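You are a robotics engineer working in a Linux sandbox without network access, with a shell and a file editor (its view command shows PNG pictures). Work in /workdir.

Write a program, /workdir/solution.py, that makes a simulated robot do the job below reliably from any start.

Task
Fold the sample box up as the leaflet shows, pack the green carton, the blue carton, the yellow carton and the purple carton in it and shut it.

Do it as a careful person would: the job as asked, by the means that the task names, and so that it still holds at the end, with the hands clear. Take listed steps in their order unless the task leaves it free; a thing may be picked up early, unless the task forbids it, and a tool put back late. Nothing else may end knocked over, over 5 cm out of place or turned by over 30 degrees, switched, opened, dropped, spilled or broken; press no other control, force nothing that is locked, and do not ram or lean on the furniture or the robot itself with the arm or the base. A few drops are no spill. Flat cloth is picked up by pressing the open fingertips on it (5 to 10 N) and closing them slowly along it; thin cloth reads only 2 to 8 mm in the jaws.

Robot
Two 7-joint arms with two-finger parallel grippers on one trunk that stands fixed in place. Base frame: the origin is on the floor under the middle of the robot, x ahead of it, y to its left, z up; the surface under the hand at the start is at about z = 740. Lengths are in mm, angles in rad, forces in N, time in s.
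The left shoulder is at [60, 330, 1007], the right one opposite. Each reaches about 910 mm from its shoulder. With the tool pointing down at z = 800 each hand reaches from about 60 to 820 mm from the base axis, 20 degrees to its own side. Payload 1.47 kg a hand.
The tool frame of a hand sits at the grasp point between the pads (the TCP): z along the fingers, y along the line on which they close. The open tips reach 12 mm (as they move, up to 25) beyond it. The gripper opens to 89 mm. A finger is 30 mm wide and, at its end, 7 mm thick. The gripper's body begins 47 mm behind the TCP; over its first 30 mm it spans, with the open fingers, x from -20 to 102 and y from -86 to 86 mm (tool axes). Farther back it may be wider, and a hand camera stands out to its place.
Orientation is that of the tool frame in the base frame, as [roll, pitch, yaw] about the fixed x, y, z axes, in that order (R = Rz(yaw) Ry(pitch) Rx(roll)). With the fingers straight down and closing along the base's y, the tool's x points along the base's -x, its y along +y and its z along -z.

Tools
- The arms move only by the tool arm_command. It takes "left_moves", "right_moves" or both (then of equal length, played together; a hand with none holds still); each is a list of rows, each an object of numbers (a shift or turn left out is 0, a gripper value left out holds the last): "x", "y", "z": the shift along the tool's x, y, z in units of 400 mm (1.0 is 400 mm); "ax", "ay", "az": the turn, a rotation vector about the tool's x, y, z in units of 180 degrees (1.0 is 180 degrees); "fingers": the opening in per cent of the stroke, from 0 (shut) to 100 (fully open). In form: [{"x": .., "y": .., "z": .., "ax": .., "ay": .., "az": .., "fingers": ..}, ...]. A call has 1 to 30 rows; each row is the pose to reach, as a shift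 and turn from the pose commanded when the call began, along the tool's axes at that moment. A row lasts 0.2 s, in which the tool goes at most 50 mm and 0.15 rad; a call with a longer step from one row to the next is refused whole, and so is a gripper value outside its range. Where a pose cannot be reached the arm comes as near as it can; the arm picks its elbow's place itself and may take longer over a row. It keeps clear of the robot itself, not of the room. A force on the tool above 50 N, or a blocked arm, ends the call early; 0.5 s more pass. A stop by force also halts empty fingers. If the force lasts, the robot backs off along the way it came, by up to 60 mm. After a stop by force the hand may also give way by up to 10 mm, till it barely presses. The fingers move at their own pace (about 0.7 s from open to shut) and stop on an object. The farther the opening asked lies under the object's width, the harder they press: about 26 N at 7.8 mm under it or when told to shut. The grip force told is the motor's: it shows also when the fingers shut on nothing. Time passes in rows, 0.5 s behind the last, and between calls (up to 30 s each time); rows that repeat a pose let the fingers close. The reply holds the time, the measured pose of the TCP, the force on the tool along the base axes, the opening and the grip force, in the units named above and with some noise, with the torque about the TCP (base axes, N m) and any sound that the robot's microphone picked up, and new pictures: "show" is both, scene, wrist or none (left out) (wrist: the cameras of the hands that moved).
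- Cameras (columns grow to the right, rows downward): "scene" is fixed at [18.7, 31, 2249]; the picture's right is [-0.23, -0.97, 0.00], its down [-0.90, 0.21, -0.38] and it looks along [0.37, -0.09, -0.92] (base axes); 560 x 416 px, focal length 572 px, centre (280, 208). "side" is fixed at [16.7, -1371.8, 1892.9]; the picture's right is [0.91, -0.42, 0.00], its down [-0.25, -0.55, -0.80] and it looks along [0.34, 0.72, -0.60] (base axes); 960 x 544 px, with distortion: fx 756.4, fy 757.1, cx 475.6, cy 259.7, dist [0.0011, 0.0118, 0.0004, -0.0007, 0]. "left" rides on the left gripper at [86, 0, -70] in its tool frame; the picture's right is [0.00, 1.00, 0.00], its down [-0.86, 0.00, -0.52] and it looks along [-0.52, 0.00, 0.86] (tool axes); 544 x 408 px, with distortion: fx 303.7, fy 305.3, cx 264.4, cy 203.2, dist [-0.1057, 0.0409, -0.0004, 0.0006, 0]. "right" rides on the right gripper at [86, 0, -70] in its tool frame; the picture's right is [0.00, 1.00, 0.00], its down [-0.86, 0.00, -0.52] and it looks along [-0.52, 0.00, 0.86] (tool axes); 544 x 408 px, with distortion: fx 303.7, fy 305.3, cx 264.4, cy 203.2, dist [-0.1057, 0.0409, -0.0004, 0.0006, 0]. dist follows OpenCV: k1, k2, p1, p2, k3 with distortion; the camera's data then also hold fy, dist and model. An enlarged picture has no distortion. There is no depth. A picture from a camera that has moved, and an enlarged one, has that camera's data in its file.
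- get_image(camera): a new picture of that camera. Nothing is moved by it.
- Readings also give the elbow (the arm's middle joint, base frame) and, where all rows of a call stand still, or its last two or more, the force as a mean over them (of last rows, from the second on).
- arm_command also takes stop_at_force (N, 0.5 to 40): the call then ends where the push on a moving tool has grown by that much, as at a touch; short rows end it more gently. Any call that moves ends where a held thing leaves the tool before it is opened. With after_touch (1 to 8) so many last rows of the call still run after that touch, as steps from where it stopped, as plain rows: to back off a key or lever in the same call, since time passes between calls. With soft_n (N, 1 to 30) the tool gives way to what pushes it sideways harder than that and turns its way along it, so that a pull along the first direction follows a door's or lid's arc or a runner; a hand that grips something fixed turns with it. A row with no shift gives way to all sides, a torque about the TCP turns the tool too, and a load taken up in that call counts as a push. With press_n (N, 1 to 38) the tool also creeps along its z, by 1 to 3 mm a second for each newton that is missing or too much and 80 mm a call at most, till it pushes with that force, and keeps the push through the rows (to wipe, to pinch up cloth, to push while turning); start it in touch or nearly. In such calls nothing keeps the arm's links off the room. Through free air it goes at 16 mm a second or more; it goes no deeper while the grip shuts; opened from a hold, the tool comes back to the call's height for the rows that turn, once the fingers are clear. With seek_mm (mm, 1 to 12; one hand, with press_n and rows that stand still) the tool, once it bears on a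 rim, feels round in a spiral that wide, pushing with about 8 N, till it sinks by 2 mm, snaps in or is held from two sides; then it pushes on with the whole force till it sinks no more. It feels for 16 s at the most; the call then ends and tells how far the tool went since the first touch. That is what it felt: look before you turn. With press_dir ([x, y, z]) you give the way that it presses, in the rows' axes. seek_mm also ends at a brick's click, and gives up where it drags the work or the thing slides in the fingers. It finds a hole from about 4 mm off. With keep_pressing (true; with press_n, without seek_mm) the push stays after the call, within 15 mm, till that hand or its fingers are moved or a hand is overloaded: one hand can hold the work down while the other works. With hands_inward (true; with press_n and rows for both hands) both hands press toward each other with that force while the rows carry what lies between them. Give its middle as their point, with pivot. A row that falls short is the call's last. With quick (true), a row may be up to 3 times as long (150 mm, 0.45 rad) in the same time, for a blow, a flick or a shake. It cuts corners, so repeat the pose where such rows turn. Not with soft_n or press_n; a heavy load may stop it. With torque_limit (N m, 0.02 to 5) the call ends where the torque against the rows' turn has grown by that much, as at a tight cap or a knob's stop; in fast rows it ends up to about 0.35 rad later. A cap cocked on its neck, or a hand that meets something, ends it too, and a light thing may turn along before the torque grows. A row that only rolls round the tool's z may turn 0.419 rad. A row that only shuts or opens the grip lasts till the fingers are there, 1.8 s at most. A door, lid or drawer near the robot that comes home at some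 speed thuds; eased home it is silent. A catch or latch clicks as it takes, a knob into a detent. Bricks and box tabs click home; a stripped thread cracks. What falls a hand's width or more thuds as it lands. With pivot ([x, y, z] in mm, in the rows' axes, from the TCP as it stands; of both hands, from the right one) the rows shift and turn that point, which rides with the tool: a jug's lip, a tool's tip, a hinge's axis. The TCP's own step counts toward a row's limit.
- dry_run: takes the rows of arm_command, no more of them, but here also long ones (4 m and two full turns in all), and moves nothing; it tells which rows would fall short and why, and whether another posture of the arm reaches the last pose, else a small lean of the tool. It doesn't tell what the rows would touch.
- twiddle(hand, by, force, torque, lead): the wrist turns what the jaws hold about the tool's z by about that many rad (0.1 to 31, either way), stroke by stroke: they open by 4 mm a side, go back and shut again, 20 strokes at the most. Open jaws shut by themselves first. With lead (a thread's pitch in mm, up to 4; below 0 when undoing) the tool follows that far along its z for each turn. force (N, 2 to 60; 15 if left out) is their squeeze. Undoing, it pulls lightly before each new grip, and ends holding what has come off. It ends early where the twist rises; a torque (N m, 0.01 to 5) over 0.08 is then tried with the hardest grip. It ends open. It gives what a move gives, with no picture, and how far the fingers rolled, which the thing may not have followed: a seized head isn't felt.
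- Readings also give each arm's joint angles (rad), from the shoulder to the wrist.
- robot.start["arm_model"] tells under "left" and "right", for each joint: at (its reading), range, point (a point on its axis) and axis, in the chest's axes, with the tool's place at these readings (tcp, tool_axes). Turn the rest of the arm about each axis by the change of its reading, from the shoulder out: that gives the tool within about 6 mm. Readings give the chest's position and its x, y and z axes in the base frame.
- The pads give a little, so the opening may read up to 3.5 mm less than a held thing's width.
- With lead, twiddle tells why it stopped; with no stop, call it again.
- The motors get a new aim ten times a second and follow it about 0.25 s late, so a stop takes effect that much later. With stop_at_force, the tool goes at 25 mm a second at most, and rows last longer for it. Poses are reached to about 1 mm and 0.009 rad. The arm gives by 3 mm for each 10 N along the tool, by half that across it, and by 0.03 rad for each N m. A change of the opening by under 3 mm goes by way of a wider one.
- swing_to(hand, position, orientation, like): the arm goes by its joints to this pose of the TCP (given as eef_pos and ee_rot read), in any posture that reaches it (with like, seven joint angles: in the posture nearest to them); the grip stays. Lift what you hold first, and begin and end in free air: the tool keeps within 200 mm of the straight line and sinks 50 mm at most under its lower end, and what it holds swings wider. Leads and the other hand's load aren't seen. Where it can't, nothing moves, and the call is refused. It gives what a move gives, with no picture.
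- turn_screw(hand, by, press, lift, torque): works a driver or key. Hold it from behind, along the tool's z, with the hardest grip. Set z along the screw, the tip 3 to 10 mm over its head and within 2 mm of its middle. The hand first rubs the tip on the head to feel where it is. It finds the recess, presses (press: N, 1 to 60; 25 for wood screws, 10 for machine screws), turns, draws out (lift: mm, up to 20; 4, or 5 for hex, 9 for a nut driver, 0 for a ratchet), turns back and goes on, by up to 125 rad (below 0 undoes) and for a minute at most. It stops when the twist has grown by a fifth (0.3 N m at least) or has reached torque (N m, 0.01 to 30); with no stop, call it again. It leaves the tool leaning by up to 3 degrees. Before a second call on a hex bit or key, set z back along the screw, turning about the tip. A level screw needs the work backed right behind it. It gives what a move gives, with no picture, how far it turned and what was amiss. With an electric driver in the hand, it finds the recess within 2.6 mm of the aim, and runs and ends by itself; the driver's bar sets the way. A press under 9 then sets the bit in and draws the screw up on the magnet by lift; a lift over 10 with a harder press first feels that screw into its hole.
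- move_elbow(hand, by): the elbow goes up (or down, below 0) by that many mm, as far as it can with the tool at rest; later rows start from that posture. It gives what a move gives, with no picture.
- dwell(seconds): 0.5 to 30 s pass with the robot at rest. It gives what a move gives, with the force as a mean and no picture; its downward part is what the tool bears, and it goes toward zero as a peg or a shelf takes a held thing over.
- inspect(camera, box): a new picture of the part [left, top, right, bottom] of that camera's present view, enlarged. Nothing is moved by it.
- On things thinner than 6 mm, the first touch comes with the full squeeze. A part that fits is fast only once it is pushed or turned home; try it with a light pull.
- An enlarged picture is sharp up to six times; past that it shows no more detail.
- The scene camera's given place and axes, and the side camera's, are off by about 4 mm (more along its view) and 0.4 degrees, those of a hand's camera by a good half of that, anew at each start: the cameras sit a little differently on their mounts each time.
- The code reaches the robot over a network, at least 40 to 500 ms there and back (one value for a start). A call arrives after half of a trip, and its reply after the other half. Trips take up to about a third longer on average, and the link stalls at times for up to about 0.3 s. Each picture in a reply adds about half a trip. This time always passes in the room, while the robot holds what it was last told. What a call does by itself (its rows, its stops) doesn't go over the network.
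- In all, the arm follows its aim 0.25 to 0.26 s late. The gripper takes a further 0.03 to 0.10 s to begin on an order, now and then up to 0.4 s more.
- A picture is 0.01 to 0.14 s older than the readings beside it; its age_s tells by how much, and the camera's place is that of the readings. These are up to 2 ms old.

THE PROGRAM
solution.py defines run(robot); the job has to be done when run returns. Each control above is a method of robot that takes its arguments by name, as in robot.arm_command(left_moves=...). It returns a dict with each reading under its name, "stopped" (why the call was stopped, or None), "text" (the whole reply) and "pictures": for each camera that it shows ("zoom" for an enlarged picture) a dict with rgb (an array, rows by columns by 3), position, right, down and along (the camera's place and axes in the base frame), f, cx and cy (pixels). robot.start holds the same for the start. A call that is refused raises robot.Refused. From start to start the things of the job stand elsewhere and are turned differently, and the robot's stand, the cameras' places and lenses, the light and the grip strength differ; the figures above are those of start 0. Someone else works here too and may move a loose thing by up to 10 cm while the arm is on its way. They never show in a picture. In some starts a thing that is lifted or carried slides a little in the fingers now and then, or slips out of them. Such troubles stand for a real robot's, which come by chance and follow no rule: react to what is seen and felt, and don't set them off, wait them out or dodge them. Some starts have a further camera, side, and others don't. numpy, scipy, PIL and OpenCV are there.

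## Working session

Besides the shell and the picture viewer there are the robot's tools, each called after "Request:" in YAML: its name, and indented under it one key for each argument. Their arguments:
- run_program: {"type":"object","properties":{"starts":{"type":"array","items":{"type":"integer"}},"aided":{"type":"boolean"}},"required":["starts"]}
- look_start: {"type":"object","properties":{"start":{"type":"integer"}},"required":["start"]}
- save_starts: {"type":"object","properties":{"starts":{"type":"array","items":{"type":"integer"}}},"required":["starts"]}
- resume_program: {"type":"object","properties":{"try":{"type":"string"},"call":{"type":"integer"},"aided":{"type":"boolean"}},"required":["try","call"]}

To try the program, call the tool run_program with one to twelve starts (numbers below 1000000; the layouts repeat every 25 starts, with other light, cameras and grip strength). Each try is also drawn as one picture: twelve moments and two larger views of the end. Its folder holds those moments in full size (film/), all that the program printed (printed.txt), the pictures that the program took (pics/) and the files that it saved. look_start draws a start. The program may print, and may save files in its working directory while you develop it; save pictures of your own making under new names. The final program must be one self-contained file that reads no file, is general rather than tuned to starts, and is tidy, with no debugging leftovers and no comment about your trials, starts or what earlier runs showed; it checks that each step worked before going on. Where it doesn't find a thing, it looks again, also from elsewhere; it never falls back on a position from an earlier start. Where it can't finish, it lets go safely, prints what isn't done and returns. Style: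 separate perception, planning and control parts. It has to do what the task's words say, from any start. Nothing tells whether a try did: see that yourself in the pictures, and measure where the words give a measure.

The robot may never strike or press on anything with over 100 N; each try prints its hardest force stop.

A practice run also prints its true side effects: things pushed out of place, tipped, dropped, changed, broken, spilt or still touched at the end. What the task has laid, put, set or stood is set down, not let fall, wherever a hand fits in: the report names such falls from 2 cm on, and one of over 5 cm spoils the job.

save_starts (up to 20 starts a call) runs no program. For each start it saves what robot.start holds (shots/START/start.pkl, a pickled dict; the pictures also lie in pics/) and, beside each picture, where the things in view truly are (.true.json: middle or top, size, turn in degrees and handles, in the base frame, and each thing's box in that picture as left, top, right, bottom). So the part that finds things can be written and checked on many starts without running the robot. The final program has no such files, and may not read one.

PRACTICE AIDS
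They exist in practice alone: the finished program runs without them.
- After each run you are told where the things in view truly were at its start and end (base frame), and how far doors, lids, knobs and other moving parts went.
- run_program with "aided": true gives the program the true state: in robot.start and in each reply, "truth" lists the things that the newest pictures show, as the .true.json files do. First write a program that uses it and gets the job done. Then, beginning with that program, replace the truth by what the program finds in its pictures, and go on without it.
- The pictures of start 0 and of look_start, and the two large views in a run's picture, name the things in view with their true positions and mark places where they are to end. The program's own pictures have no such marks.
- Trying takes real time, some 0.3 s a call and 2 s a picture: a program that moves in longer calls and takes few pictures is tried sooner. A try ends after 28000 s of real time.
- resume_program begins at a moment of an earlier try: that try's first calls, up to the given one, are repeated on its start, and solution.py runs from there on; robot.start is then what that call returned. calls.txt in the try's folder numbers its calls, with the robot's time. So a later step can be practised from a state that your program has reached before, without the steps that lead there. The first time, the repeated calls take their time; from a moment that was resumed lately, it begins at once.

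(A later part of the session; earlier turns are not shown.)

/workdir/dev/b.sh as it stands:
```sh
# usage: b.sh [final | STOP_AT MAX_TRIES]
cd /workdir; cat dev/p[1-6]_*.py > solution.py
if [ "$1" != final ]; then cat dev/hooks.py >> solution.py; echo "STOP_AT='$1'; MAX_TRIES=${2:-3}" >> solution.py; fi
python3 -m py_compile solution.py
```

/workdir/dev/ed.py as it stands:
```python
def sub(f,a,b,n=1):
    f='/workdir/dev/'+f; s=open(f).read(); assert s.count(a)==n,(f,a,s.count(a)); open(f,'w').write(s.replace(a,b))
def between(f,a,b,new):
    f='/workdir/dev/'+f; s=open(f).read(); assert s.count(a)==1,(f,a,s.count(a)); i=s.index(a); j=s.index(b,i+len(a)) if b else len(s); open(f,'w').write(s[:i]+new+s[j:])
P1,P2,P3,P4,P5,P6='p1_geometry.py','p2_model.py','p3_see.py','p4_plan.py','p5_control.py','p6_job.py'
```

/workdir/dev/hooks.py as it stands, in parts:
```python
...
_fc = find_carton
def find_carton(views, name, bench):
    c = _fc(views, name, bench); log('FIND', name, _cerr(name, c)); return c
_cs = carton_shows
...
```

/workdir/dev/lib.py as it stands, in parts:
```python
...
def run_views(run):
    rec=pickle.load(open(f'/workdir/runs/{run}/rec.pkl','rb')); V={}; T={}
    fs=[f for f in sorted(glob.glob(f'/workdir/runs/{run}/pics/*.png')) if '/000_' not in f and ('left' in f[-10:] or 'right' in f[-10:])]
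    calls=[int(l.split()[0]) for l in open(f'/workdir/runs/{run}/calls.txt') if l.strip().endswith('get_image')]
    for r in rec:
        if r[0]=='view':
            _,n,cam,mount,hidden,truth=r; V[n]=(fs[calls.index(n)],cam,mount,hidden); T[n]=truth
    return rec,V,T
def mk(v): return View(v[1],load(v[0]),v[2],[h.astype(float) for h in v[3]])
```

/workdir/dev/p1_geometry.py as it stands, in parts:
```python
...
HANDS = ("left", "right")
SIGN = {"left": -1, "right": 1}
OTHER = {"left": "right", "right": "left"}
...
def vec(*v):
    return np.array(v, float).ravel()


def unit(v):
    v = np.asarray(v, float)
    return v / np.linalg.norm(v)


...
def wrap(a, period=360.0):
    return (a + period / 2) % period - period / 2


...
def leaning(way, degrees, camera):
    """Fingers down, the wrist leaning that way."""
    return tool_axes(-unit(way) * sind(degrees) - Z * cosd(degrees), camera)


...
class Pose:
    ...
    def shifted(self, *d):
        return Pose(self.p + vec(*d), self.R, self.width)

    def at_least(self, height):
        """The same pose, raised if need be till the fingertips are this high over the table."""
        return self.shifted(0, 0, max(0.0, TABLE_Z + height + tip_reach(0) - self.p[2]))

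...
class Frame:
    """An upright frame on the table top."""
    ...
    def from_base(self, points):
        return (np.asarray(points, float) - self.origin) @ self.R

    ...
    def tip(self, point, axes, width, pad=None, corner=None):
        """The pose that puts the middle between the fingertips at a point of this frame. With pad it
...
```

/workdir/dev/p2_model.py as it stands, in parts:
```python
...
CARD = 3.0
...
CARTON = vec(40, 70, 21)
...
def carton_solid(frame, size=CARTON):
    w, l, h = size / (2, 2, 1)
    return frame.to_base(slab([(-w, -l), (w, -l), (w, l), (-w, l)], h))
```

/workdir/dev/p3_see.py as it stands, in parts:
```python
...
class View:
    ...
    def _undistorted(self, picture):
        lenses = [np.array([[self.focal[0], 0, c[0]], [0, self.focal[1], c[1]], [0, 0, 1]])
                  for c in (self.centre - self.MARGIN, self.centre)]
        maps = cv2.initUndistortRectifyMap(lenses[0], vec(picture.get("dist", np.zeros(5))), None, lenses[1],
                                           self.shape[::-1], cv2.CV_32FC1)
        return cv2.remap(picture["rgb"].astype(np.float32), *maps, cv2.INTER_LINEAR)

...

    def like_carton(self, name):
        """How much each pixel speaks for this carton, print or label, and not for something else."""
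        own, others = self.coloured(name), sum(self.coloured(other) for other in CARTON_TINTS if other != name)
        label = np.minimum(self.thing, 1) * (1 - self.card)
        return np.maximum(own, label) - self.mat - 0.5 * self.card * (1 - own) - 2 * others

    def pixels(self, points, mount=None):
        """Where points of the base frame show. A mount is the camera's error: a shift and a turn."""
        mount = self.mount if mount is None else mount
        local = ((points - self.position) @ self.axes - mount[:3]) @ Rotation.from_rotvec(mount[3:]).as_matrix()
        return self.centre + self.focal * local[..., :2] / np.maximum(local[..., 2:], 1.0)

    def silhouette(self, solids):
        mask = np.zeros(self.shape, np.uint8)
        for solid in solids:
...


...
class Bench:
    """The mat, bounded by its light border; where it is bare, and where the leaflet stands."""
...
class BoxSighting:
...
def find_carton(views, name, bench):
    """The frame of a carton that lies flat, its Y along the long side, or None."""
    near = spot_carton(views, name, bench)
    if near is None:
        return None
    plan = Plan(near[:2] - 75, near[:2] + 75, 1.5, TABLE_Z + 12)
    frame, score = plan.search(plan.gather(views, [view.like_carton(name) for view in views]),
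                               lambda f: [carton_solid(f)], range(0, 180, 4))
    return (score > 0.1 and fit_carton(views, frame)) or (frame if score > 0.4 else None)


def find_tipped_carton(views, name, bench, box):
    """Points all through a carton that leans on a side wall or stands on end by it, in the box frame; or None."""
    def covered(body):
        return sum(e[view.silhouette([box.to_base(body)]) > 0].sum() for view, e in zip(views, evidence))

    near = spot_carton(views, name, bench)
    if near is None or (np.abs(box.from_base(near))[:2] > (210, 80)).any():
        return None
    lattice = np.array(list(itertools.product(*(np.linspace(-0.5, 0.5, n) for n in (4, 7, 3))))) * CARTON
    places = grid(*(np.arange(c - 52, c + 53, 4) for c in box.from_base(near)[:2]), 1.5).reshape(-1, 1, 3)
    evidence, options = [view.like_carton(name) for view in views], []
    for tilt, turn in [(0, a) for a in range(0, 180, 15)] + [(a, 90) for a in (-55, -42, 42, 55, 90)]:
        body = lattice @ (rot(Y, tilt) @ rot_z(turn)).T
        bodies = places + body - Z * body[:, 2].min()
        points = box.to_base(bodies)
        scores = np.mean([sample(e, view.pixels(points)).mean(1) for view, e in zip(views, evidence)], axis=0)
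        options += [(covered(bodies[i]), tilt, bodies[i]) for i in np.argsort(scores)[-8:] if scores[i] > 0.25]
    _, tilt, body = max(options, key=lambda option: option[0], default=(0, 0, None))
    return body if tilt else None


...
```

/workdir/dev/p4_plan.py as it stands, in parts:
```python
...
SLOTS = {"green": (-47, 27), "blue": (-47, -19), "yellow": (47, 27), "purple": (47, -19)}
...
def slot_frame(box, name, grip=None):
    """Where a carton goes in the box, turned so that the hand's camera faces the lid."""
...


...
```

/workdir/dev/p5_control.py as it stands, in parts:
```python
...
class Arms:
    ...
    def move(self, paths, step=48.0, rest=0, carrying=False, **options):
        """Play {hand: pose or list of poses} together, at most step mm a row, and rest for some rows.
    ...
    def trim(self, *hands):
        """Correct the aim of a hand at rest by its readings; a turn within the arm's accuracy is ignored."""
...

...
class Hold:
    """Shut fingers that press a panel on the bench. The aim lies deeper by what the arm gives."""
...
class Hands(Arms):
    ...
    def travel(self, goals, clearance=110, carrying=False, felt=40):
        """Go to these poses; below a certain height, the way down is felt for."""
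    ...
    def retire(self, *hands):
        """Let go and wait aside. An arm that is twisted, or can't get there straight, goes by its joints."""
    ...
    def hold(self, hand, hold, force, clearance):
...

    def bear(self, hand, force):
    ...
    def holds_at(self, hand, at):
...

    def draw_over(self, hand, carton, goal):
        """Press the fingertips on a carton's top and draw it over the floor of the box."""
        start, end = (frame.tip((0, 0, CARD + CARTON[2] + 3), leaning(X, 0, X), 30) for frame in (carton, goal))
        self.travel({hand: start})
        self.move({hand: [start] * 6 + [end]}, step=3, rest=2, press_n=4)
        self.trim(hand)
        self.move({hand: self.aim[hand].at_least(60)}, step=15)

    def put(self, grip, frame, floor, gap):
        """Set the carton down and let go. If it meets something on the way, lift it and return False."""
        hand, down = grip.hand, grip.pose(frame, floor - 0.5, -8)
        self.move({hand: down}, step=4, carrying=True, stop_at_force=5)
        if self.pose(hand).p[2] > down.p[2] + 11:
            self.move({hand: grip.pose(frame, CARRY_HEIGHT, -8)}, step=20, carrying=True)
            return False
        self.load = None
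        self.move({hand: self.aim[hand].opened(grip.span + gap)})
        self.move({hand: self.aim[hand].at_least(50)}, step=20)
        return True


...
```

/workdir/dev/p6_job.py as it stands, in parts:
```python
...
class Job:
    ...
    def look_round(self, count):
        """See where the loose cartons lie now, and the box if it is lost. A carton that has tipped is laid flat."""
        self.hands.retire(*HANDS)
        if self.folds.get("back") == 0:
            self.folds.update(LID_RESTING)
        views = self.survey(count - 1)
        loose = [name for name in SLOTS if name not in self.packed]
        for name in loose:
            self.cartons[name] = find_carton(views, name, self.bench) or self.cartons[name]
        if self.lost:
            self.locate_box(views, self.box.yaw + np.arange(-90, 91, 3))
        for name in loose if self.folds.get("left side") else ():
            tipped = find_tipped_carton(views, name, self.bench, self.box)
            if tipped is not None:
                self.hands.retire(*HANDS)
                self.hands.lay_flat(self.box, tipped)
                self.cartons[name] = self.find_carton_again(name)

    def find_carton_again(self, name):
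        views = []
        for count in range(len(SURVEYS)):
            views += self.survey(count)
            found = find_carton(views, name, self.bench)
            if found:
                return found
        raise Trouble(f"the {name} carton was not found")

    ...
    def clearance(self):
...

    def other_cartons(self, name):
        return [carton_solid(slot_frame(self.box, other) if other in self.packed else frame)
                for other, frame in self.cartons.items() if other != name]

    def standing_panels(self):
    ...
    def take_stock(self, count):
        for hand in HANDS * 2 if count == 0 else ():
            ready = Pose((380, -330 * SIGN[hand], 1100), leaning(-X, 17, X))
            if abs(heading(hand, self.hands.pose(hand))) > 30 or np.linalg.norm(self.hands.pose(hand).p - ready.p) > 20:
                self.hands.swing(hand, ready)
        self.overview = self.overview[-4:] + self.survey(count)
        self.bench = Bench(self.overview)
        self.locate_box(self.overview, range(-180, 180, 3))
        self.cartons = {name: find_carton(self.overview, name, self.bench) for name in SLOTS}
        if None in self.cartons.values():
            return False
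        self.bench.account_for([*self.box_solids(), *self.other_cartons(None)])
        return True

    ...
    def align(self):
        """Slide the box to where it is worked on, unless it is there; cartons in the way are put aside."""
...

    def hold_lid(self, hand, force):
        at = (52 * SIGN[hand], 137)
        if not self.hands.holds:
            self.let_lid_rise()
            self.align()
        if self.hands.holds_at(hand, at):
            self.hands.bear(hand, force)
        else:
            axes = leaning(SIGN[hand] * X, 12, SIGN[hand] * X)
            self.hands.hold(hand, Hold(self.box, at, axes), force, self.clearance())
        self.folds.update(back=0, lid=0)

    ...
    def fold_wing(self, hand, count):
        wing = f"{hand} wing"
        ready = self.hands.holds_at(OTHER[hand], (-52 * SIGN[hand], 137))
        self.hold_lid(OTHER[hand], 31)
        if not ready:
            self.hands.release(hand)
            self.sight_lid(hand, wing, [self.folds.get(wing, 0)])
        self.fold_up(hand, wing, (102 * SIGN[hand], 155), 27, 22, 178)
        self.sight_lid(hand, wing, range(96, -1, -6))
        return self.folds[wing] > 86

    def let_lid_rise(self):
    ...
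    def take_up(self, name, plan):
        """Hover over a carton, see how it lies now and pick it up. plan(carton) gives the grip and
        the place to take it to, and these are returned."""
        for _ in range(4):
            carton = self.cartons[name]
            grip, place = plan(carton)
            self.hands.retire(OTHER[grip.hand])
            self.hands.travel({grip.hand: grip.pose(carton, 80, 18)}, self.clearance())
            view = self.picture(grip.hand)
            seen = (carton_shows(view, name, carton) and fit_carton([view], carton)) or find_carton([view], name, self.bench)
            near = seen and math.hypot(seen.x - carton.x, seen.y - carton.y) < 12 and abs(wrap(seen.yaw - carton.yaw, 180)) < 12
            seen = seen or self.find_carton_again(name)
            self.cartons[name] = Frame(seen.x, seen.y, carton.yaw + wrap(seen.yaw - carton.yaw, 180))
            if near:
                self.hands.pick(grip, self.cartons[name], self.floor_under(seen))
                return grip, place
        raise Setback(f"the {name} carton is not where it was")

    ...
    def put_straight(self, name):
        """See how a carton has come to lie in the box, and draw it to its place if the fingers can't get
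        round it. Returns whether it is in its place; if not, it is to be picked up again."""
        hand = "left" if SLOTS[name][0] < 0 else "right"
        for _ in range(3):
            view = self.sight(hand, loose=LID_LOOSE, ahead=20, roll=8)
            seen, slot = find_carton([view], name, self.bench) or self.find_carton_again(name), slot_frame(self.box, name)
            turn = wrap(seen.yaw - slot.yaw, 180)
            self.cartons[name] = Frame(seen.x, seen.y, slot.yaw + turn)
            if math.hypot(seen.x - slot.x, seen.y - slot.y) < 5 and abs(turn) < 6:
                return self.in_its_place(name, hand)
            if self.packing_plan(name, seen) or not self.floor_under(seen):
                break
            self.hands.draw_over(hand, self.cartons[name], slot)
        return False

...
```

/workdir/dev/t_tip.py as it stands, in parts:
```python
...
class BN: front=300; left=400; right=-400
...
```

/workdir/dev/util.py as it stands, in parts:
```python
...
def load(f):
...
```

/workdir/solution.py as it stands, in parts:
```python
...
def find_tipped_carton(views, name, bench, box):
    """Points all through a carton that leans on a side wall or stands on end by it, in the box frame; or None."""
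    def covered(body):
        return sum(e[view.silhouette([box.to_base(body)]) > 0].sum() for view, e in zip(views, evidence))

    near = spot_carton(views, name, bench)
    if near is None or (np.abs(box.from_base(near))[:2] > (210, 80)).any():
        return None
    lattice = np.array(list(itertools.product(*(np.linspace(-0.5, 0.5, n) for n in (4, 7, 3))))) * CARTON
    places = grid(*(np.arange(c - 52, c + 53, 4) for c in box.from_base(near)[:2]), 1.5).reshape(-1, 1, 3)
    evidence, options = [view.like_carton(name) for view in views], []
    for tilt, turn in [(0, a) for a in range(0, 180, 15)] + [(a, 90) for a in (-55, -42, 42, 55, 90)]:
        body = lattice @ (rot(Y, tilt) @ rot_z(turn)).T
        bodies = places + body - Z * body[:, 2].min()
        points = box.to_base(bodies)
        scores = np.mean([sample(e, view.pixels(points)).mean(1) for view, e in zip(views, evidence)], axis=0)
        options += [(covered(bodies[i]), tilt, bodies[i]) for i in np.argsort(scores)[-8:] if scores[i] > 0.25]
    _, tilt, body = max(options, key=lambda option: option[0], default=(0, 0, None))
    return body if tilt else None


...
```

View /tmp/m.png

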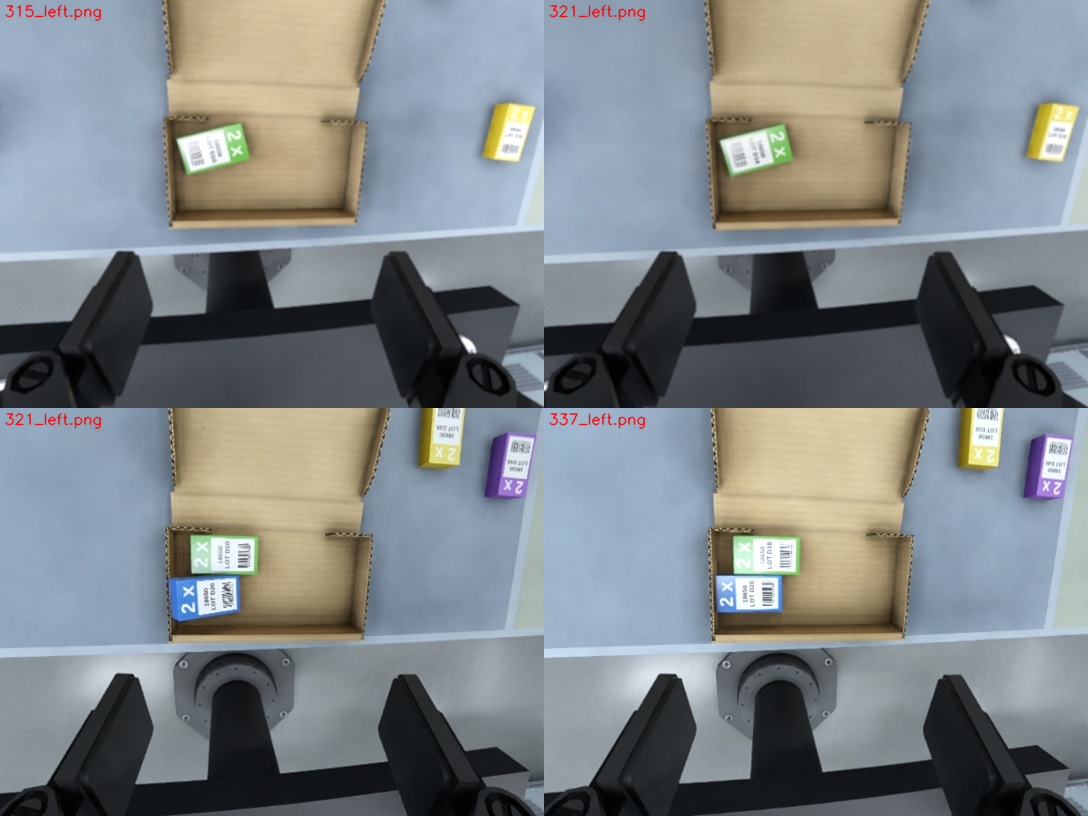

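```bash
cd /workdir; cat > /tmp/e.py <<'EOF'
exec(open('/workdir/dev/ed.py').read())
between(P5,'    def draw_over(','    def put(self','''    def draw_over(self, hand, carton, shift):
        """Press the fingertips on a carton's top and draw it straight over the floor of the box."""
        start = carton.tip((0, 0, CARD + CARTON[2] + 3), leaning(X, 0, X), 30)
        self.travel({hand: start}, felt=60)
        self.move({hand: start}, rest=7, press_n=7)
        self.trim(hand)
        self.move({hand: self.aim[hand].shifted(shift + 3 * unit(shift))}, step=2, press_n=7)
        self.trim(hand)
        self.move({hand: self.aim[hand].at_least(60)}, step=15)

''')
sub(P3,'''    def like_carton(self, name):
        """How much each pixel speaks for this carton, print or label, and not for something else."""''','''    def like_carton(self, name, known):
        """How much each pixel speaks for this carton, print or label, and not for something else.
        The known solids are other cartons; what shows there doesn't count."""''')
sub(P3,'''        label = np.minimum(self.thing, 1) * (1 - self.card)
''','''        label = np.minimum(self.thing, 1) * (1 - self.card) * (1 - self.silhouette(known))
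''')
sub(P3,'def find_carton(views, name, bench):','def find_carton(views, name, bench, known):')
sub(P3,'[view.like_carton(name) for view in views]),\n','[view.like_carton(name, known) for view in views]),\n')
sub(P3,'def find_tipped_carton(views, name, bench, box):','def find_tipped_carton(views, name, bench, known, box):')
sub(P3,'[view.like_carton(name) for view in views], []','[view.like_carton(name, known) for view in views], []')
sub(P6,'find_carton(views, name, self.bench) or self.cartons[name]','self.find(views, name) or self.cartons[name]')
sub(P6,'find_tipped_carton(views, name, self.bench, self.box)','find_tipped_carton(views, name, self.bench, self.packed_solids(), self.box)')
sub(P6,'found = find_carton(views, name, self.bench)','found = self.find(views, name)')
sub(P6,'find_carton(self.overview, name, self.bench)','self.find(self.overview, name)')
sub(P6,'or find_carton([view], name, self.bench)\n','or self.find([view], name)\n')
sub(P6,'seen, slot = find_carton([view], name, self.bench) or','seen, slot = self.find([view], name) or')
sub(P6,'''    def find_carton_again(self, name):''','''    def find(self, views, name):
        return find_carton(views, name, self.bench, self.packed_solids())

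    def find_carton_again(self, name):''')
sub(P6,'''    def other_cartons(self, name):
        return [carton_solid(slot_frame(self.box, other) if other in self.packed else frame)
                for other, frame in self.cartons.items() if other != name]
''','''    def packed_solids(self):
        return [carton_solid(slot_frame(self.box, name)) for name in self.packed]

    def other_cartons(self, name):
        return self.packed_solids() + [carton_solid(frame) for other, frame in self.cartons.items()
                                       if other not in (name, *self.packed)]
''')
sub(P6,'''            self.hands.draw_over(hand, self.cartons[name], slot)
''','''            self.hands.hold(OTHER[hand], self.lid_hold(OTHER[hand]), 20, self.clearance())
            self.hands.draw_over(hand, self.cartons[name], slot.origin - seen.origin)
            self.hands.retire(*HANDS)
''')
sub(P6,'''    def hold_lid(self, hand, force):
        at = (52 * SIGN[hand], 137)
        if not self.hands.holds:
            self.let_lid_rise()
            self.align()
        if self.hands.holds_at(hand, at):
            self.hands.bear(hand, force)
        else:
            axes = leaning(SIGN[hand] * X, 12, SIGN[hand] * X)
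            self.hands.hold(hand, Hold(self.box, at, axes), force, self.clearance())
''','''    def lid_hold(self, hand):
        return Hold(self.box, (52 * SIGN[hand], 137), leaning(SIGN[hand] * X, 12, SIGN[hand] * X))

    def holds_lid(self, hand):
        return self.hands.holds_at(hand, self.lid_hold(hand).at)

    def hold_lid(self, hand, force):
        if not self.hands.holds:
            self.let_lid_rise()
            self.align()
        if self.holds_lid(hand):
            self.hands.bear(hand, force)
        else:
            self.hands.hold(hand, self.lid_hold(hand), force, self.clearance())
''')
sub(P6,'ready = self.hands.holds_at(OTHER[hand], (-52 * SIGN[hand], 137))','ready = self.holds_lid(OTHER[hand])')
sub('hooks.py','''def find_carton(views, name, bench):
    c = _fc(views, name, bench);''','''def find_carton(views, name, bench, known):
    c = _fc(views, name, bench, known);''')
EOF
python3 /tmp/e.py; sh dev/b.sh '' 8; cat dev/t_tip.py; cat dev/lib.py
```

```text
exec(open('/workdir/dev/lib.py').read())
import inspect
src=open('/workdir/dev/p3_see.py').read(); src=src[src.index('def find_tipped_carton'):src.index('def carton_shows')]
exec(src.replace("return body if tilt else None","return (_,tilt,body),{t:max([o[0] for o in options if o[1]==t],default=0) for t in (0,-55,-42,-30,30,42,55,90)}"))
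class BN: front=300; left=400; right=-400
for run in sys.argv[1:]:
    rec,V,T=run_views(run); L=open(f'/workdir/runs/{run}/log.txt').read().split('\n'); seen=set()
    for l in L:
        m=re.match(r' *(\d+) +\d+ STEP pack (\w+) ([1-9])',l)
        if not m: continue
        n,name=int(m[1]),m[2]; ns=[k for k in sorted(V) if k<=n][-4:]
        t={}; [t.update(T[k]) for k in ns]
        if name+' carton' not in t or 'sample box' not in t: continue
        c=t[name+' carton']; b=t['sample box']; B=Frame(*b['centre'][:2],b['yaw']); key=(name,tuple(np.round(vec(c['centre'])/5)))
        if key in seen: continue
        seen.add(key); t0=time.time()
        best,S=find_tipped_carton([mk(V[k]) for k in ns],name,BN,B) or ((0,0,None),{})
        print(run[-7:],n,name,'true',B.from_base(c['centre']),c['tilt'],'| got',best[1],None if best[2] is None else best[2].mean(0),[int(v) for v in S.values()],'%.1fs'%(time.time()-t0))
import sys,json,glob,time,pickle
for f in sorted(glob.glob('/workdir/dev/p[1-6]_*.py')): exec(compile(open(f).read(),f,'exec'))
sys.path.insert(0,'/workdir/dev'); from util import load
np.set_printoptions(precision=1,suppress=True,linewidth=200)
def run_views(run):
    rec=pickle.load(open(f'/workdir/runs/{run}/rec.pkl','rb')); V={}; T={}
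    fs=[f for f in sorted(glob.glob(f'/workdir/runs/{run}/pics/*.png')) if '/000_' not in f and ('left' in f[-10:] or 'right' in f[-10:])]
    calls=[int(l.split()[0]) for l in open(f'/workdir/runs/{run}/calls.txt') if l.strip().endswith('get_image')]
    for r in rec:
        if r[0]=='view':
            _,n,cam,mount,hidden,truth=r; V[n]=(fs[calls.index(n)],cam,mount,hidden); T[n]=truth
    return rec,V,T
def mk(v): return View(v[1],load(v[0]),v[2],[h.astype(float) for h in v[3]])
```

```bash
cd /workdir; cat > /tmp/e.py <<'EOF'
exec(open('/workdir/dev/ed.py').read())
sub(P6,'''            self.hands.hold(OTHER[hand], self.lid_hold(OTHER[hand]), 20, self.clearance())
''','''            self.hands.retire(hand)
            self.hands.hold(OTHER[hand], self.lid_hold(OTHER[hand]), 20, self.clearance())
''')
s=open('/workdir/dev/t_tip.py').read()
s=s.replace("name,BN,B) or","name,BN,K,B) or").replace("        seen.add(key); t0=time.time()","        seen.add(key); t0=time.time(); K=[carton_solid(slot_frame(B,k)) for k in list(SLOTS)[:list(SLOTS).index(name)]]; f=find_carton([mk(V[k]) for k in ns],name,BN,K)")
s=s.replace("'%.1fs'%(time.time()-t0))","'flat',f and (B.from_base(f.origin)[:2],round(wrap(f.yaw-c['yaw'],180))))")
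open('/workdir/dev/t_tip.py','w').write(s)
EOF
python3 /tmp/e.py; python3 dev/t_tip.py $(ls runs | grep -E '^06[012]_') 2>&1 | cut -c1-200
```

```text
start27 262 green true [-140.6   14.1   35. ] 90 | got 90 [-140.4   13.1   36.5] [0, 856, 0, 0, 0, 0, 1540, 2318] flat None
start35 257 green true [-129.5   11.5   31. ] 41 | got -42 [-130.4   13.2   32.7] [2811, 2904, 3204, 0, 0, 2115, 1847, 1804] flat (array([-125.8,    9.5]), -3)
start35 271 green true [-144.5   12.    10. ] 0 | got 0 [-147.6   13.    12. ] [2668, 2180, 2421, 0, 0, 2292, 2113, 1758] flat (array([-144.9,   12.5]), 3)
start35 326 blue true [-139.7  -11.9   35. ] 90 | got 90 [-136.5  -11.9   36.5] [0, 689, 0, 0, 0, 0, 1523, 2130] flat None
start36 220 green true [-122.    15.6   35. ] 55 | got -55 [-120.8   12.9   36.2] [0, 1771, 1524, 0, 0, 0, 0, 847] flat None
start37 234 green true [-92.7  18.8  37. ] 52 | got 55 [-91.7  19.3  36.2] [0, 1409, 1407, 0, 0, 2274, 2591, 2336] flat None
start38 281 green true [-92.   17.2  37. ] 51 | got 55 [-93.8  16.7  36.2] [0, 1152, 0, 0, 0, 2225, 2561, 1939] flat (array([-97.4,  14.4]), 3)
start38 295 green true [-67.   16.5  38. ] 90 | got 90 [-67.8  14.3  36.5] [0, 2145, 2285, 0, 0, 2616, 2259, 3217] flat None
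start39 261 green true [-128.4   10.5   32. ] 44 | got -42 [-129.2   12.1   32.7] [2283, 2567, 2828, 0, 0, 1623, 1473, 1529] flat (array([-125.3,    5.1]), -10)
start39 275 green true [-145.3   14.5   10. ] 0 | got 0 [-146.3   13.8   12. ] [2624, 1649, 2079, 0, 0, 0, 0, 1362] flat (array([-145. ,   14.3]), 0)
start39 330 blue true [-140.8  -10.5   35. ] 90 | got 90 [-136.7  -11.5   36.5] [0, 591, 0, 0, 0, 0, 1312, 2039] flat None
start27 294 green true [-175.   55.   10.] 0 | got 0 [-173.6   57.    12. ] [3567, 1442, 1446, 0, 0, 0, 835, 1242] flat (array([-175.7,   55.2]), 0)
start27 351 blue true [-172.1   59.    10. ] 0 | got 0 [-172.7   60.1   12. ] [3297, 1166, 1080, 0, 0, 0, 0, 984] flat (array([-173.,   59.]), 0)
start27 395 yellow true [67.5 28.2 13. ] 0 | got 0 [68.6 25.5 12. ] [2063, 1544, 1686, 0, 0, 1637, 1352, 1023] flat (array([66. , 28.2]), -3)
start27 442 purple true [167.   58.9  10. ] 0 | got 0 [166.2  60.7  12. ] [3958, 2365, 2034, 0, 0, 1014, 973, 2036] flat (array([167. ,  58.8]), 1)
start35 273 green true [-171.2   61.1   10. ] 0 | got 0 None [] flat (array([-172.1,   59.8]), -1)
start35 330 blue true [-170.7   18.1   10. ] 0 | got 0 [-170.5   16.4   12. ] [3446, 1329, 1560, 0, 0, 0, 794, 1392] flat (array([-170.4,   17.8]), 1)
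start35 388 yellow true [169.3  51.9  10. ] 0 | got 0 [167.   50.6  12. ] [2609, 0, 0, 0, 0, 833, 662, 816] flat (array([168.9,  51.7]), 0)
start35 445 purple true [170.  61.  10.] 0 | got 0 [166.5  61.4  12. ] [3684, 0, 0, 0, 0, 1573, 1335, 1386] flat (array([169.2,  59.9]), 1)
start36 213 green true [-285.7  159.1   10. ] 0 | got 0 None [] flat (array([-287.1,  158.9]), 0)
start36 253 green true [-175.   57.   10.] 0 | got 0 [-176.4   55.1   12. ] [3344, 1312, 1525, 0, 0, 0, 700, 1422] flat (array([-176.6,   55.8]), -1)
start36 310 blue true [-170.1   64.    10. ] 0 | got 0 None [] flat (array([-170.7,   63.4]), 1)
start36 354 yellow true [68.6 25.2 13. ] 0 | got 0 [69.6 23.6 12. ] [1613, 0, 0, 0, 0, 0, 0, 0] flat (array([66.6, 26.2]), 1)
start36 375 purple true [222.4  36.9  10. ] 0 | got 0 None [] flat (array([222.4,  35.8]), 1)
start36 394 purple true [221.4  38.9  10. ] 0 | got 0 None [] flat (array([221.,  38.]), 1)
start36 434 purple true [169.  60.  10.] 0 | got 0 [167.3  59.8  12. ] [3141, 0, 0, 0, 0, 1027, 942, 934] flat (array([169.2,  59.7]), 0)
start38 267 green true [-169.    53.2   10. ] 0 | got 0 [-166.9   51.5   12. ] [3750, 1394, 1463, 0, 0, 0, 616, 1196] flat (array([-168.3,   53.1]), -1)
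start38 324 blue true [-170.1   55.2   10. ] 0 | got 0 [-170.2   55.6   12. ] [3534, 1315, 1552, 0, 0, 0, 763, 1460] flat (array([-169.3,   55. ]), 1)
start38 384 yellow true [169.8  66.   10. ] 0 | got 0 [167.7  67.6  12. ] [3290, 0, 0, 0, 0, 1172, 1056, 1094] flat (array([170.3,  67.7]), -1)
start38 443 purple true [169.4  53.9  10. ] 0 | got 0 [168.5  56.7  12. ] [3652, 0, 0, 0, 0, 1351, 1261, 1081] flat (array([169.5,  55. ]), 0)
start12 233 green true [-188.2    2.4   10. ] 0 | got 0 None [] flat (array([-189.4,    1.4]), 0)
start12 276 blue true [-68.6 -12.4  29. ] 29 | got 42 [-70.6 -14.2  32.7] [1956, 1614, 1796, 0, 0, 2004, 1737, 1573] flat (array([-77. , -15.2]), -1)
start12 291 blue true [-68.8 -10.2  13. ] 0 | got 0 None [0, 0, 0, 0, 0, 0, 0, 0] flat None
start21 246 green true [-68.9  23.6  13. ] 0 | got 0 None [0, 0, 0, 0, 0, 0, 0, 0] flat (array([-64.4,  23.3]), 2)
start22 281 green true [-169.4   60.2   10. ] 0 | got 0 [-167.3   59.5   12. ] [3876, 1369, 1547, 0, 0, 0, 775, 1386] flat (array([-169.8,   60.1]), 2)
start22 324 blue true [-54.3 -14.9  13. ] 0 | got 0 None [0, 0, 0, 0, 0, 0, 0, 0] flat (array([-53.6, -17.8]), 3)
start23 265 green true [-58.4  24.   13. ] 0 | got 0 [-63.5  22.5  12. ] [1899, 0, 0, 0, 0, 1533, 1545, 1201] flat (array([-56.9,  24. ]), -1)
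```

```bash
cd /workdir; cat > /tmp/t.py <<'EOF'
exec(open('/workdir/dev/lib.py').read())
rows=[]
for run,n,name in (('062_start12',291,'blue'),('062_start21',246,'green'),('062_start22',324,'blue')):
    rec,V,T=run_views(run); ns=[k for k in sorted(V) if k<=n][-4:]; t={}; [t.update(T[k]) for k in ns]
    b=t['sample box']; B=Frame(*b['centre'][:2],b['yaw']); K=[carton_solid(slot_frame(B,k)) for k in list(SLOTS)[:list(SLOTS).index(name)]]
    r1=[];r2=[]
    for k in ns:
        v=mk(V[k]); u=v.pixels(vec(*t[name+' carton']['centre'])).astype(int); pic=load(V[k][0]); rgb=v._undistorted(pic).astype(np.uint8); e=v.like_carton(name,K)
        cr=lambda a: cv2.resize(cv2.getRectSubPix(a,(80,64),(float(u[0]),float(u[1]))),None,fx=3.2,fy=3.2,interpolation=cv2.INTER_NEAREST)
        r1.append(cr(rgb)[...,::-1]); r2.append(cr(np.dstack([np.clip(127+127*e,0,255).astype(np.uint8)]*3)))
    rows+=[np.hstack(r1),np.hstack(r2)]
cv2.imwrite('/tmp/m.png',np.vstack(rows))
EOF
python3 /tmp/t.py
```

```text
(no output)
```

View /tmp/m.png

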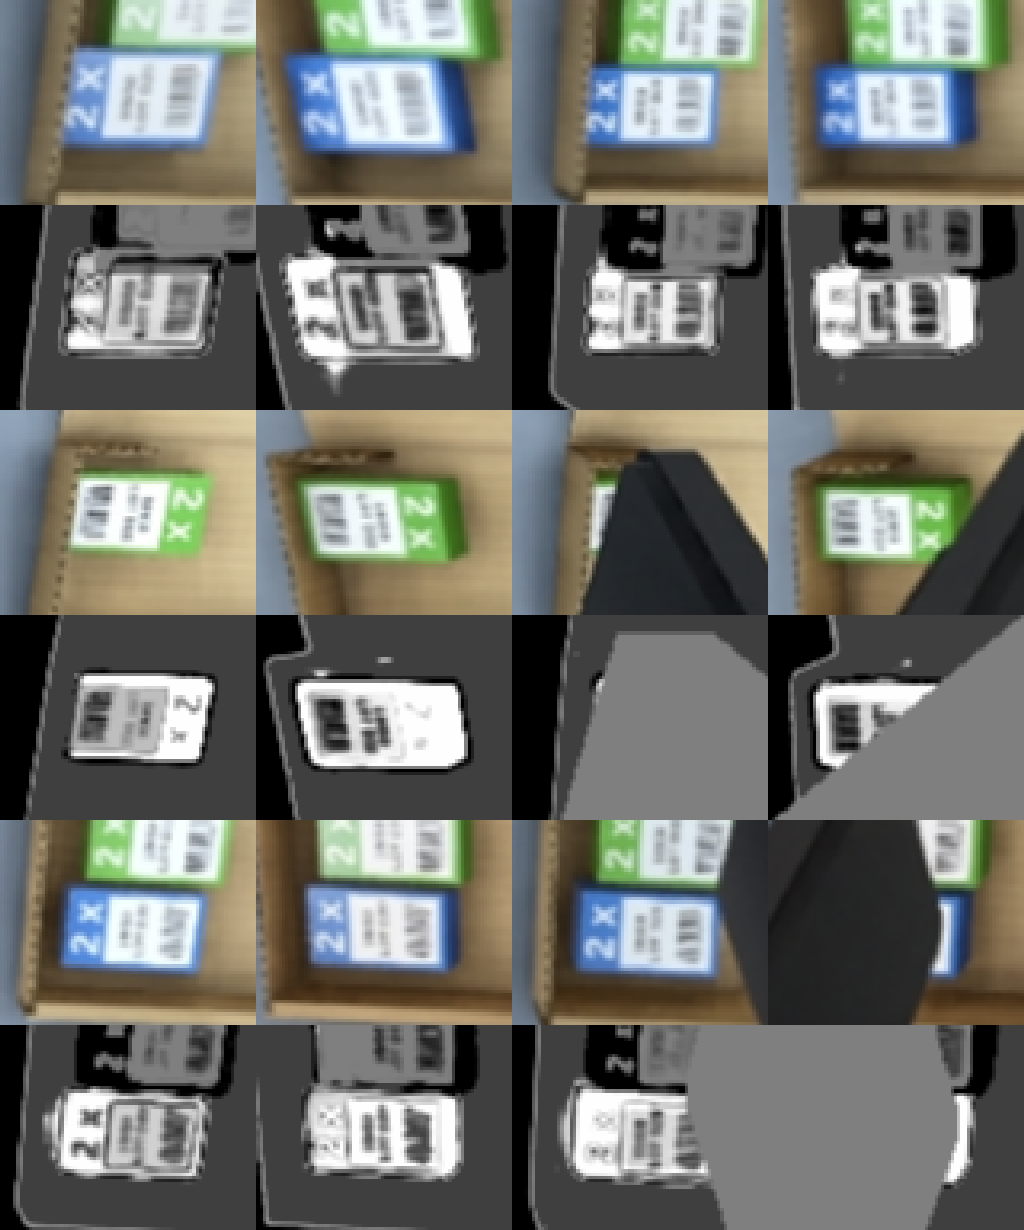

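```bash
cd /workdir; cat > /tmp/e.py <<'EOF'
exec(open('/workdir/dev/ed.py').read())
sub(P3,'''        return np.maximum(own, label) - self.mat - 0.5 * self.card * (1 - own) - 2 * others
''','''        evidence = np.maximum(own, label) - self.mat - 0.5 * self.card * (1 - own) - 2 * others
        return cv2.morphologyEx(evidence.astype(np.float32), cv2.MORPH_CLOSE, np.ones((9, 9), np.uint8))
''')
sub(P3,'''        options += [(covered(bodies[i]), tilt, bodies[i]) for i in np.argsort(scores)[-8:] if scores[i] > 0.25]''','''        options += [(covered(bodies[i]), tilt, bodies[i]) for i in np.argsort(scores)[-8:] if scores[i] > 0.15]''')
EOF
python3 /tmp/e.py; python3 dev/t_tip.py $(ls runs | grep -E '^06[012]_') 2>&1 | cut -c1-200 | sed 's/array//'
cat > dev/t_find.py <<'EOF'
exec(open('/workdir/dev/lib.py').read())
import multiprocessing as mp
def one(run):
    out=[]
    try: rec,V,T=run_views(run)
    except Exception as e: return []
    ns=sorted(V)[:4]; vs=[mk(V[k]) for k in ns]; t={}; [t.update(T[k]) for k in ns]
    try: b=Bench(vs)
    except Exception: return [(run,'nobench')]
    for name in SLOTS:
        c=t.get(name+' carton'); f=find_carton(vs,name,b,[])
        if not c: continue
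        e=f and vec(f.x-c['centre'][0],f.y-c['centre'][1],wrap(f.yaw-c['yaw'],180))
        out.append((run,name,e))
    return out
runs=[r.split('/')[-1] for a in sys.argv[1:] for r in sorted(glob.glob('/workdir/runs/%s*'%a))]
R=sum(mp.Pool(4).map(one,runs),[]); E=np.array([r[2] for r in R if len(r)>2 and r[2] is not None])
print(len(R),len(E),np.abs(E).mean(0),np.abs(E).max(0)); [print(r) for r in R if len(r)<3 or r[2] is None or np.abs(r[2]).max()>5]
EOF
python3 dev/t_find.py 055 056 057 06
```

```text
start27 262 green true [-140.6   14.1   35. ] 90 | got 90 [-140.4   13.1   36.5] [1160, 1294, 1205, 0, 0, 1641, 1997, 2353] flat (([-132.7,    3.4]), -78)
start35 257 green true [-129.5   11.5   31. ] 41 | got -42 [-130.4   13.2   32.7] [3082, 3101, 3435, 0, 0, 2424, 2171, 2176] flat (([-125.8,    9.5]), -3)
start35 271 green true [-144.5   12.    10. ] 0 | got 0 [-147.6   13.    12. ] [3964, 3074, 3505, 0, 0, 3442, 2979, 2816] flat (([-144.9,   12.6]), 3)
start35 326 blue true [-139.7  -11.9   35. ] 90 | got 90 [-136.5  -11.9   36.5] [0, 1105, 1038, 0, 0, 1534, 1929, 2319] flat None
start36 220 green true [-122.    15.6   35. ] 55 | got -55 [-120.8   12.9   36.2] [1811, 2434, 2208, 0, 0, 1425, 1184, 1286] flat (([-118.2,    9.8]), -9)
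start37 234 green true [-92.7  18.8  37. ] 52 | got 55 [-91.7  19.3  36.2] [1885, 1739, 1800, 0, 0, 2843, 3078, 2583] flat (([-97.2,  18.1]), 2)
start38 281 green true [-92.   17.2  37. ] 51 | got 55 [-93.8  16.7  36.2] [1871, 1609, 1702, 0, 0, 2695, 2885, 2220] flat (([-95.9,  14.5]), 3)
start38 295 green true [-67.   16.5  38. ] 90 | got 90 [-67.8  18.3  36.5] [2084, 2376, 2652, 0, 0, 3120, 2727, 3623] flat (([-77.8,  13.9]), 3)
start39 261 green true [-128.4   10.5   32. ] 44 | got -42 [-129.2   12.1   32.7] [2669, 2924, 3145, 0, 0, 2010, 1737, 1756] flat (([-123.8,    5.2]), -10)
start39 275 green true [-145.3   14.5   10. ] 0 | got 0 [-146.3   13.8   12. ] [3767, 2762, 3240, 0, 0, 2529, 2027, 2348] flat (([-145. ,   14.3]), 0)
start39 330 blue true [-140.8  -10.5   35. ] 90 | got 90 [-136.7  -11.5   36.5] [0, 1037, 917, 0, 0, 1413, 1769, 2245] flat None
start27 294 green true [-175.   55.   10.] 0 | got 0 [-173.6   57.    12. ] [4409, 2088, 2140, 0, 0, 1378, 1747, 1995] flat (([-175.7,   55.2]), 0)
start27 351 blue true [-172.1   59.    10. ] 0 | got 0 [-172.7   60.1   12. ] [4326, 1891, 1836, 0, 0, 1131, 1430, 1748] flat (([-173.,   59.]), 0)
start27 395 yellow true [67.5 28.2 13. ] 0 | got 0 [68.6 25.5 12. ] [3576, 2809, 3198, 0, 0, 2960, 2513, 1955] flat (([67.6, 25.2]), 1)
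start27 442 purple true [167.   58.9  10. ] 0 | got 0 [166.2  60.7  12. ] [4667, 2750, 2373, 0, 0, 1382, 1329, 2424] flat (([167. ,  58.8]), 1)
start35 273 green true [-171.2   61.1   10. ] 0 | got 0 None [] flat (([-172.1,   59.8]), -1)
start35 330 blue true [-170.7   18.1   10. ] 0 | got 0 [-170.5   16.4   12. ] [4698, 1958, 2169, 0, 0, 1338, 1589, 2003] flat (([-170.4,   17.8]), 1)
start35 388 yellow true [169.3  51.9  10. ] 0 | got 0 [167.   50.6  12. ] [5152, 1834, 1722, 0, 0, 2351, 2146, 2071] flat (([168.9,  51.7]), 0)
start35 445 purple true [170.  61.  10.] 0 | got 0 [166.5  61.4  12. ] [5076, 1373, 1237, 0, 0, 2302, 2073, 2063] flat (([169.2,  59.9]), 1)
start36 213 green true [-285.7  159.1   10. ] 0 | got 0 None [] flat (([-287.1,  158.9]), 0)
start36 253 green true [-175.   57.   10.] 0 | got 0 [-176.4   55.1   12. ] [4199, 1770, 1983, 0, 0, 1132, 1427, 1839] flat (([-176.6,   55.8]), -1)
start36 310 blue true [-170.1   64.    10. ] 0 | got 0 None [] flat (([-170.7,   63.4]), 1)
start36 354 yellow true [68.6 25.2 13. ] 0 | got 0 [69.6 23.6 12. ] [3060, 2436, 2741, 0, 0, 2550, 2208, 1642] flat (([68.1, 24.7]), 1)
start36 375 purple true [222.4  36.9  10. ] 0 | got 0 None [] flat (([222.4,  35.8]), 1)
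start36 394 purple true [221.4  38.9  10. ] 0 | got 0 None [] flat (([221.,  38.]), 1)
start36 434 purple true [169.  60.  10.] 0 | got 0 [167.3  59.8  12. ] [4303, 867, 0, 0, 0, 1651, 1495, 1527] flat (([169.2,  59.7]), 0)
start38 267 green true [-169.    53.2   10. ] 0 | got 0 [-166.9   51.5   12. ] [4611, 1958, 2100, 0, 0, 1214, 1482, 1931] flat (([-168.3,   53.1]), -1)
start38 324 blue true [-170.1   55.2   10. ] 0 | got 0 [-170.2   55.6   12. ] [4688, 1935, 2123, 0, 0, 1265, 1558, 1979] flat (([-169.3,   55. ]), 1)
start38 384 yellow true [169.8  66.   10. ] 0 | got 0 [167.7  67.6  12. ] [5041, 1474, 1303, 0, 0, 2179, 2045, 1923] flat (([170.3,  67.7]), -1)
start38 443 purple true [169.4  53.9  10. ] 0 | got 0 [168.5  56.7  12. ] [4711, 1245, 1083, 0, 0, 1981, 1953, 1742] flat (([169.4,  55. ]), 0)
start12 233 green true [-188.2    2.4   10. ] 0 | got 0 None [] flat (([-189.4,    1.4]), 0)
start12 276 blue true [-68.6 -12.4  29. ] 29 | got 0 [-74.6 -14.2  12. ] [3189, 2613, 2893, 0, 0, 2996, 2571, 2124] flat (([-72.5, -15. ]), -1)
start12 291 blue true [-68.8 -10.2  13. ] 0 | got 0 [-68.8  -9.7  12. ] [3640, 2394, 2749, 0, 0, 3239, 2894, 2744] flat (([-66.8, -10.7]), 1)
start21 246 green true [-68.9  23.6  13. ] 0 | got 42 [-64.9  25.4  32.7] [2017, 1098, 1413, 0, 0, 2089, 1925, 1679] flat (([-64.4,  23.3]), 2)
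start22 281 green true [-169.4   60.2   10. ] 0 | got 0 [-167.3   59.5   12. ] [4829, 1880, 2080, 0, 0, 1229, 1454, 2058] flat (([-169.8,   60.1]), 2)
start22 324 blue true [-54.3 -14.9  13. ] 0 | got 0 [-56.3 -16.   12. ] [2876, 2051, 2353, 0, 0, 2214, 1842, 1506] flat (([-55.1, -17.9]), 3)
start23 265 green true [-58.4  24.   13. ] 0 | got 0 [-59.5  22.5  12. ] [2910, 1867, 2094, 0, 0, 2289, 2127, 1696] flat (([-56.9,  24. ]), -1)
172 172 [1.3 1.9 0.9] [4.8 6.  4.6]
('056_start22', 'yellow', array([2.5, 5.1, 0.9]))
('056_start43', 'yellow', array([-3.1,  6. , -1.1]))
('061_start35', 'green', array([ 1. ,  5.9, -1.6]))
```

```bash
cd /workdir; cat > /tmp/e.py <<'EOF'
exec(open('/workdir/dev/ed.py').read())
sub(P3,'max(options, key=lambda option: option[0], default','max(options, key=lambda option: option[0] * (0.93 if option[1] else 1), default')
sub(P5,'''        start = carton.tip((0, 0, CARD + CARTON[2] + 3), leaning(X, 0, X), 30)
        self.travel({hand: start}, felt=60)
        self.move({hand: start}, rest=7, press_n=7)
''','''        above = carton.tip((0, 0, 54), leaning(X, 0, X), 30)
        self.travel({hand: above})
        self.move({hand: self.aim[hand]}, rest=18, press_n=7)
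''')
EOF
python3 /tmp/e.py; sh dev/b.sh '' 8; cat dev/x_drop2.py >> solution.py
```

```text
(no output)
```

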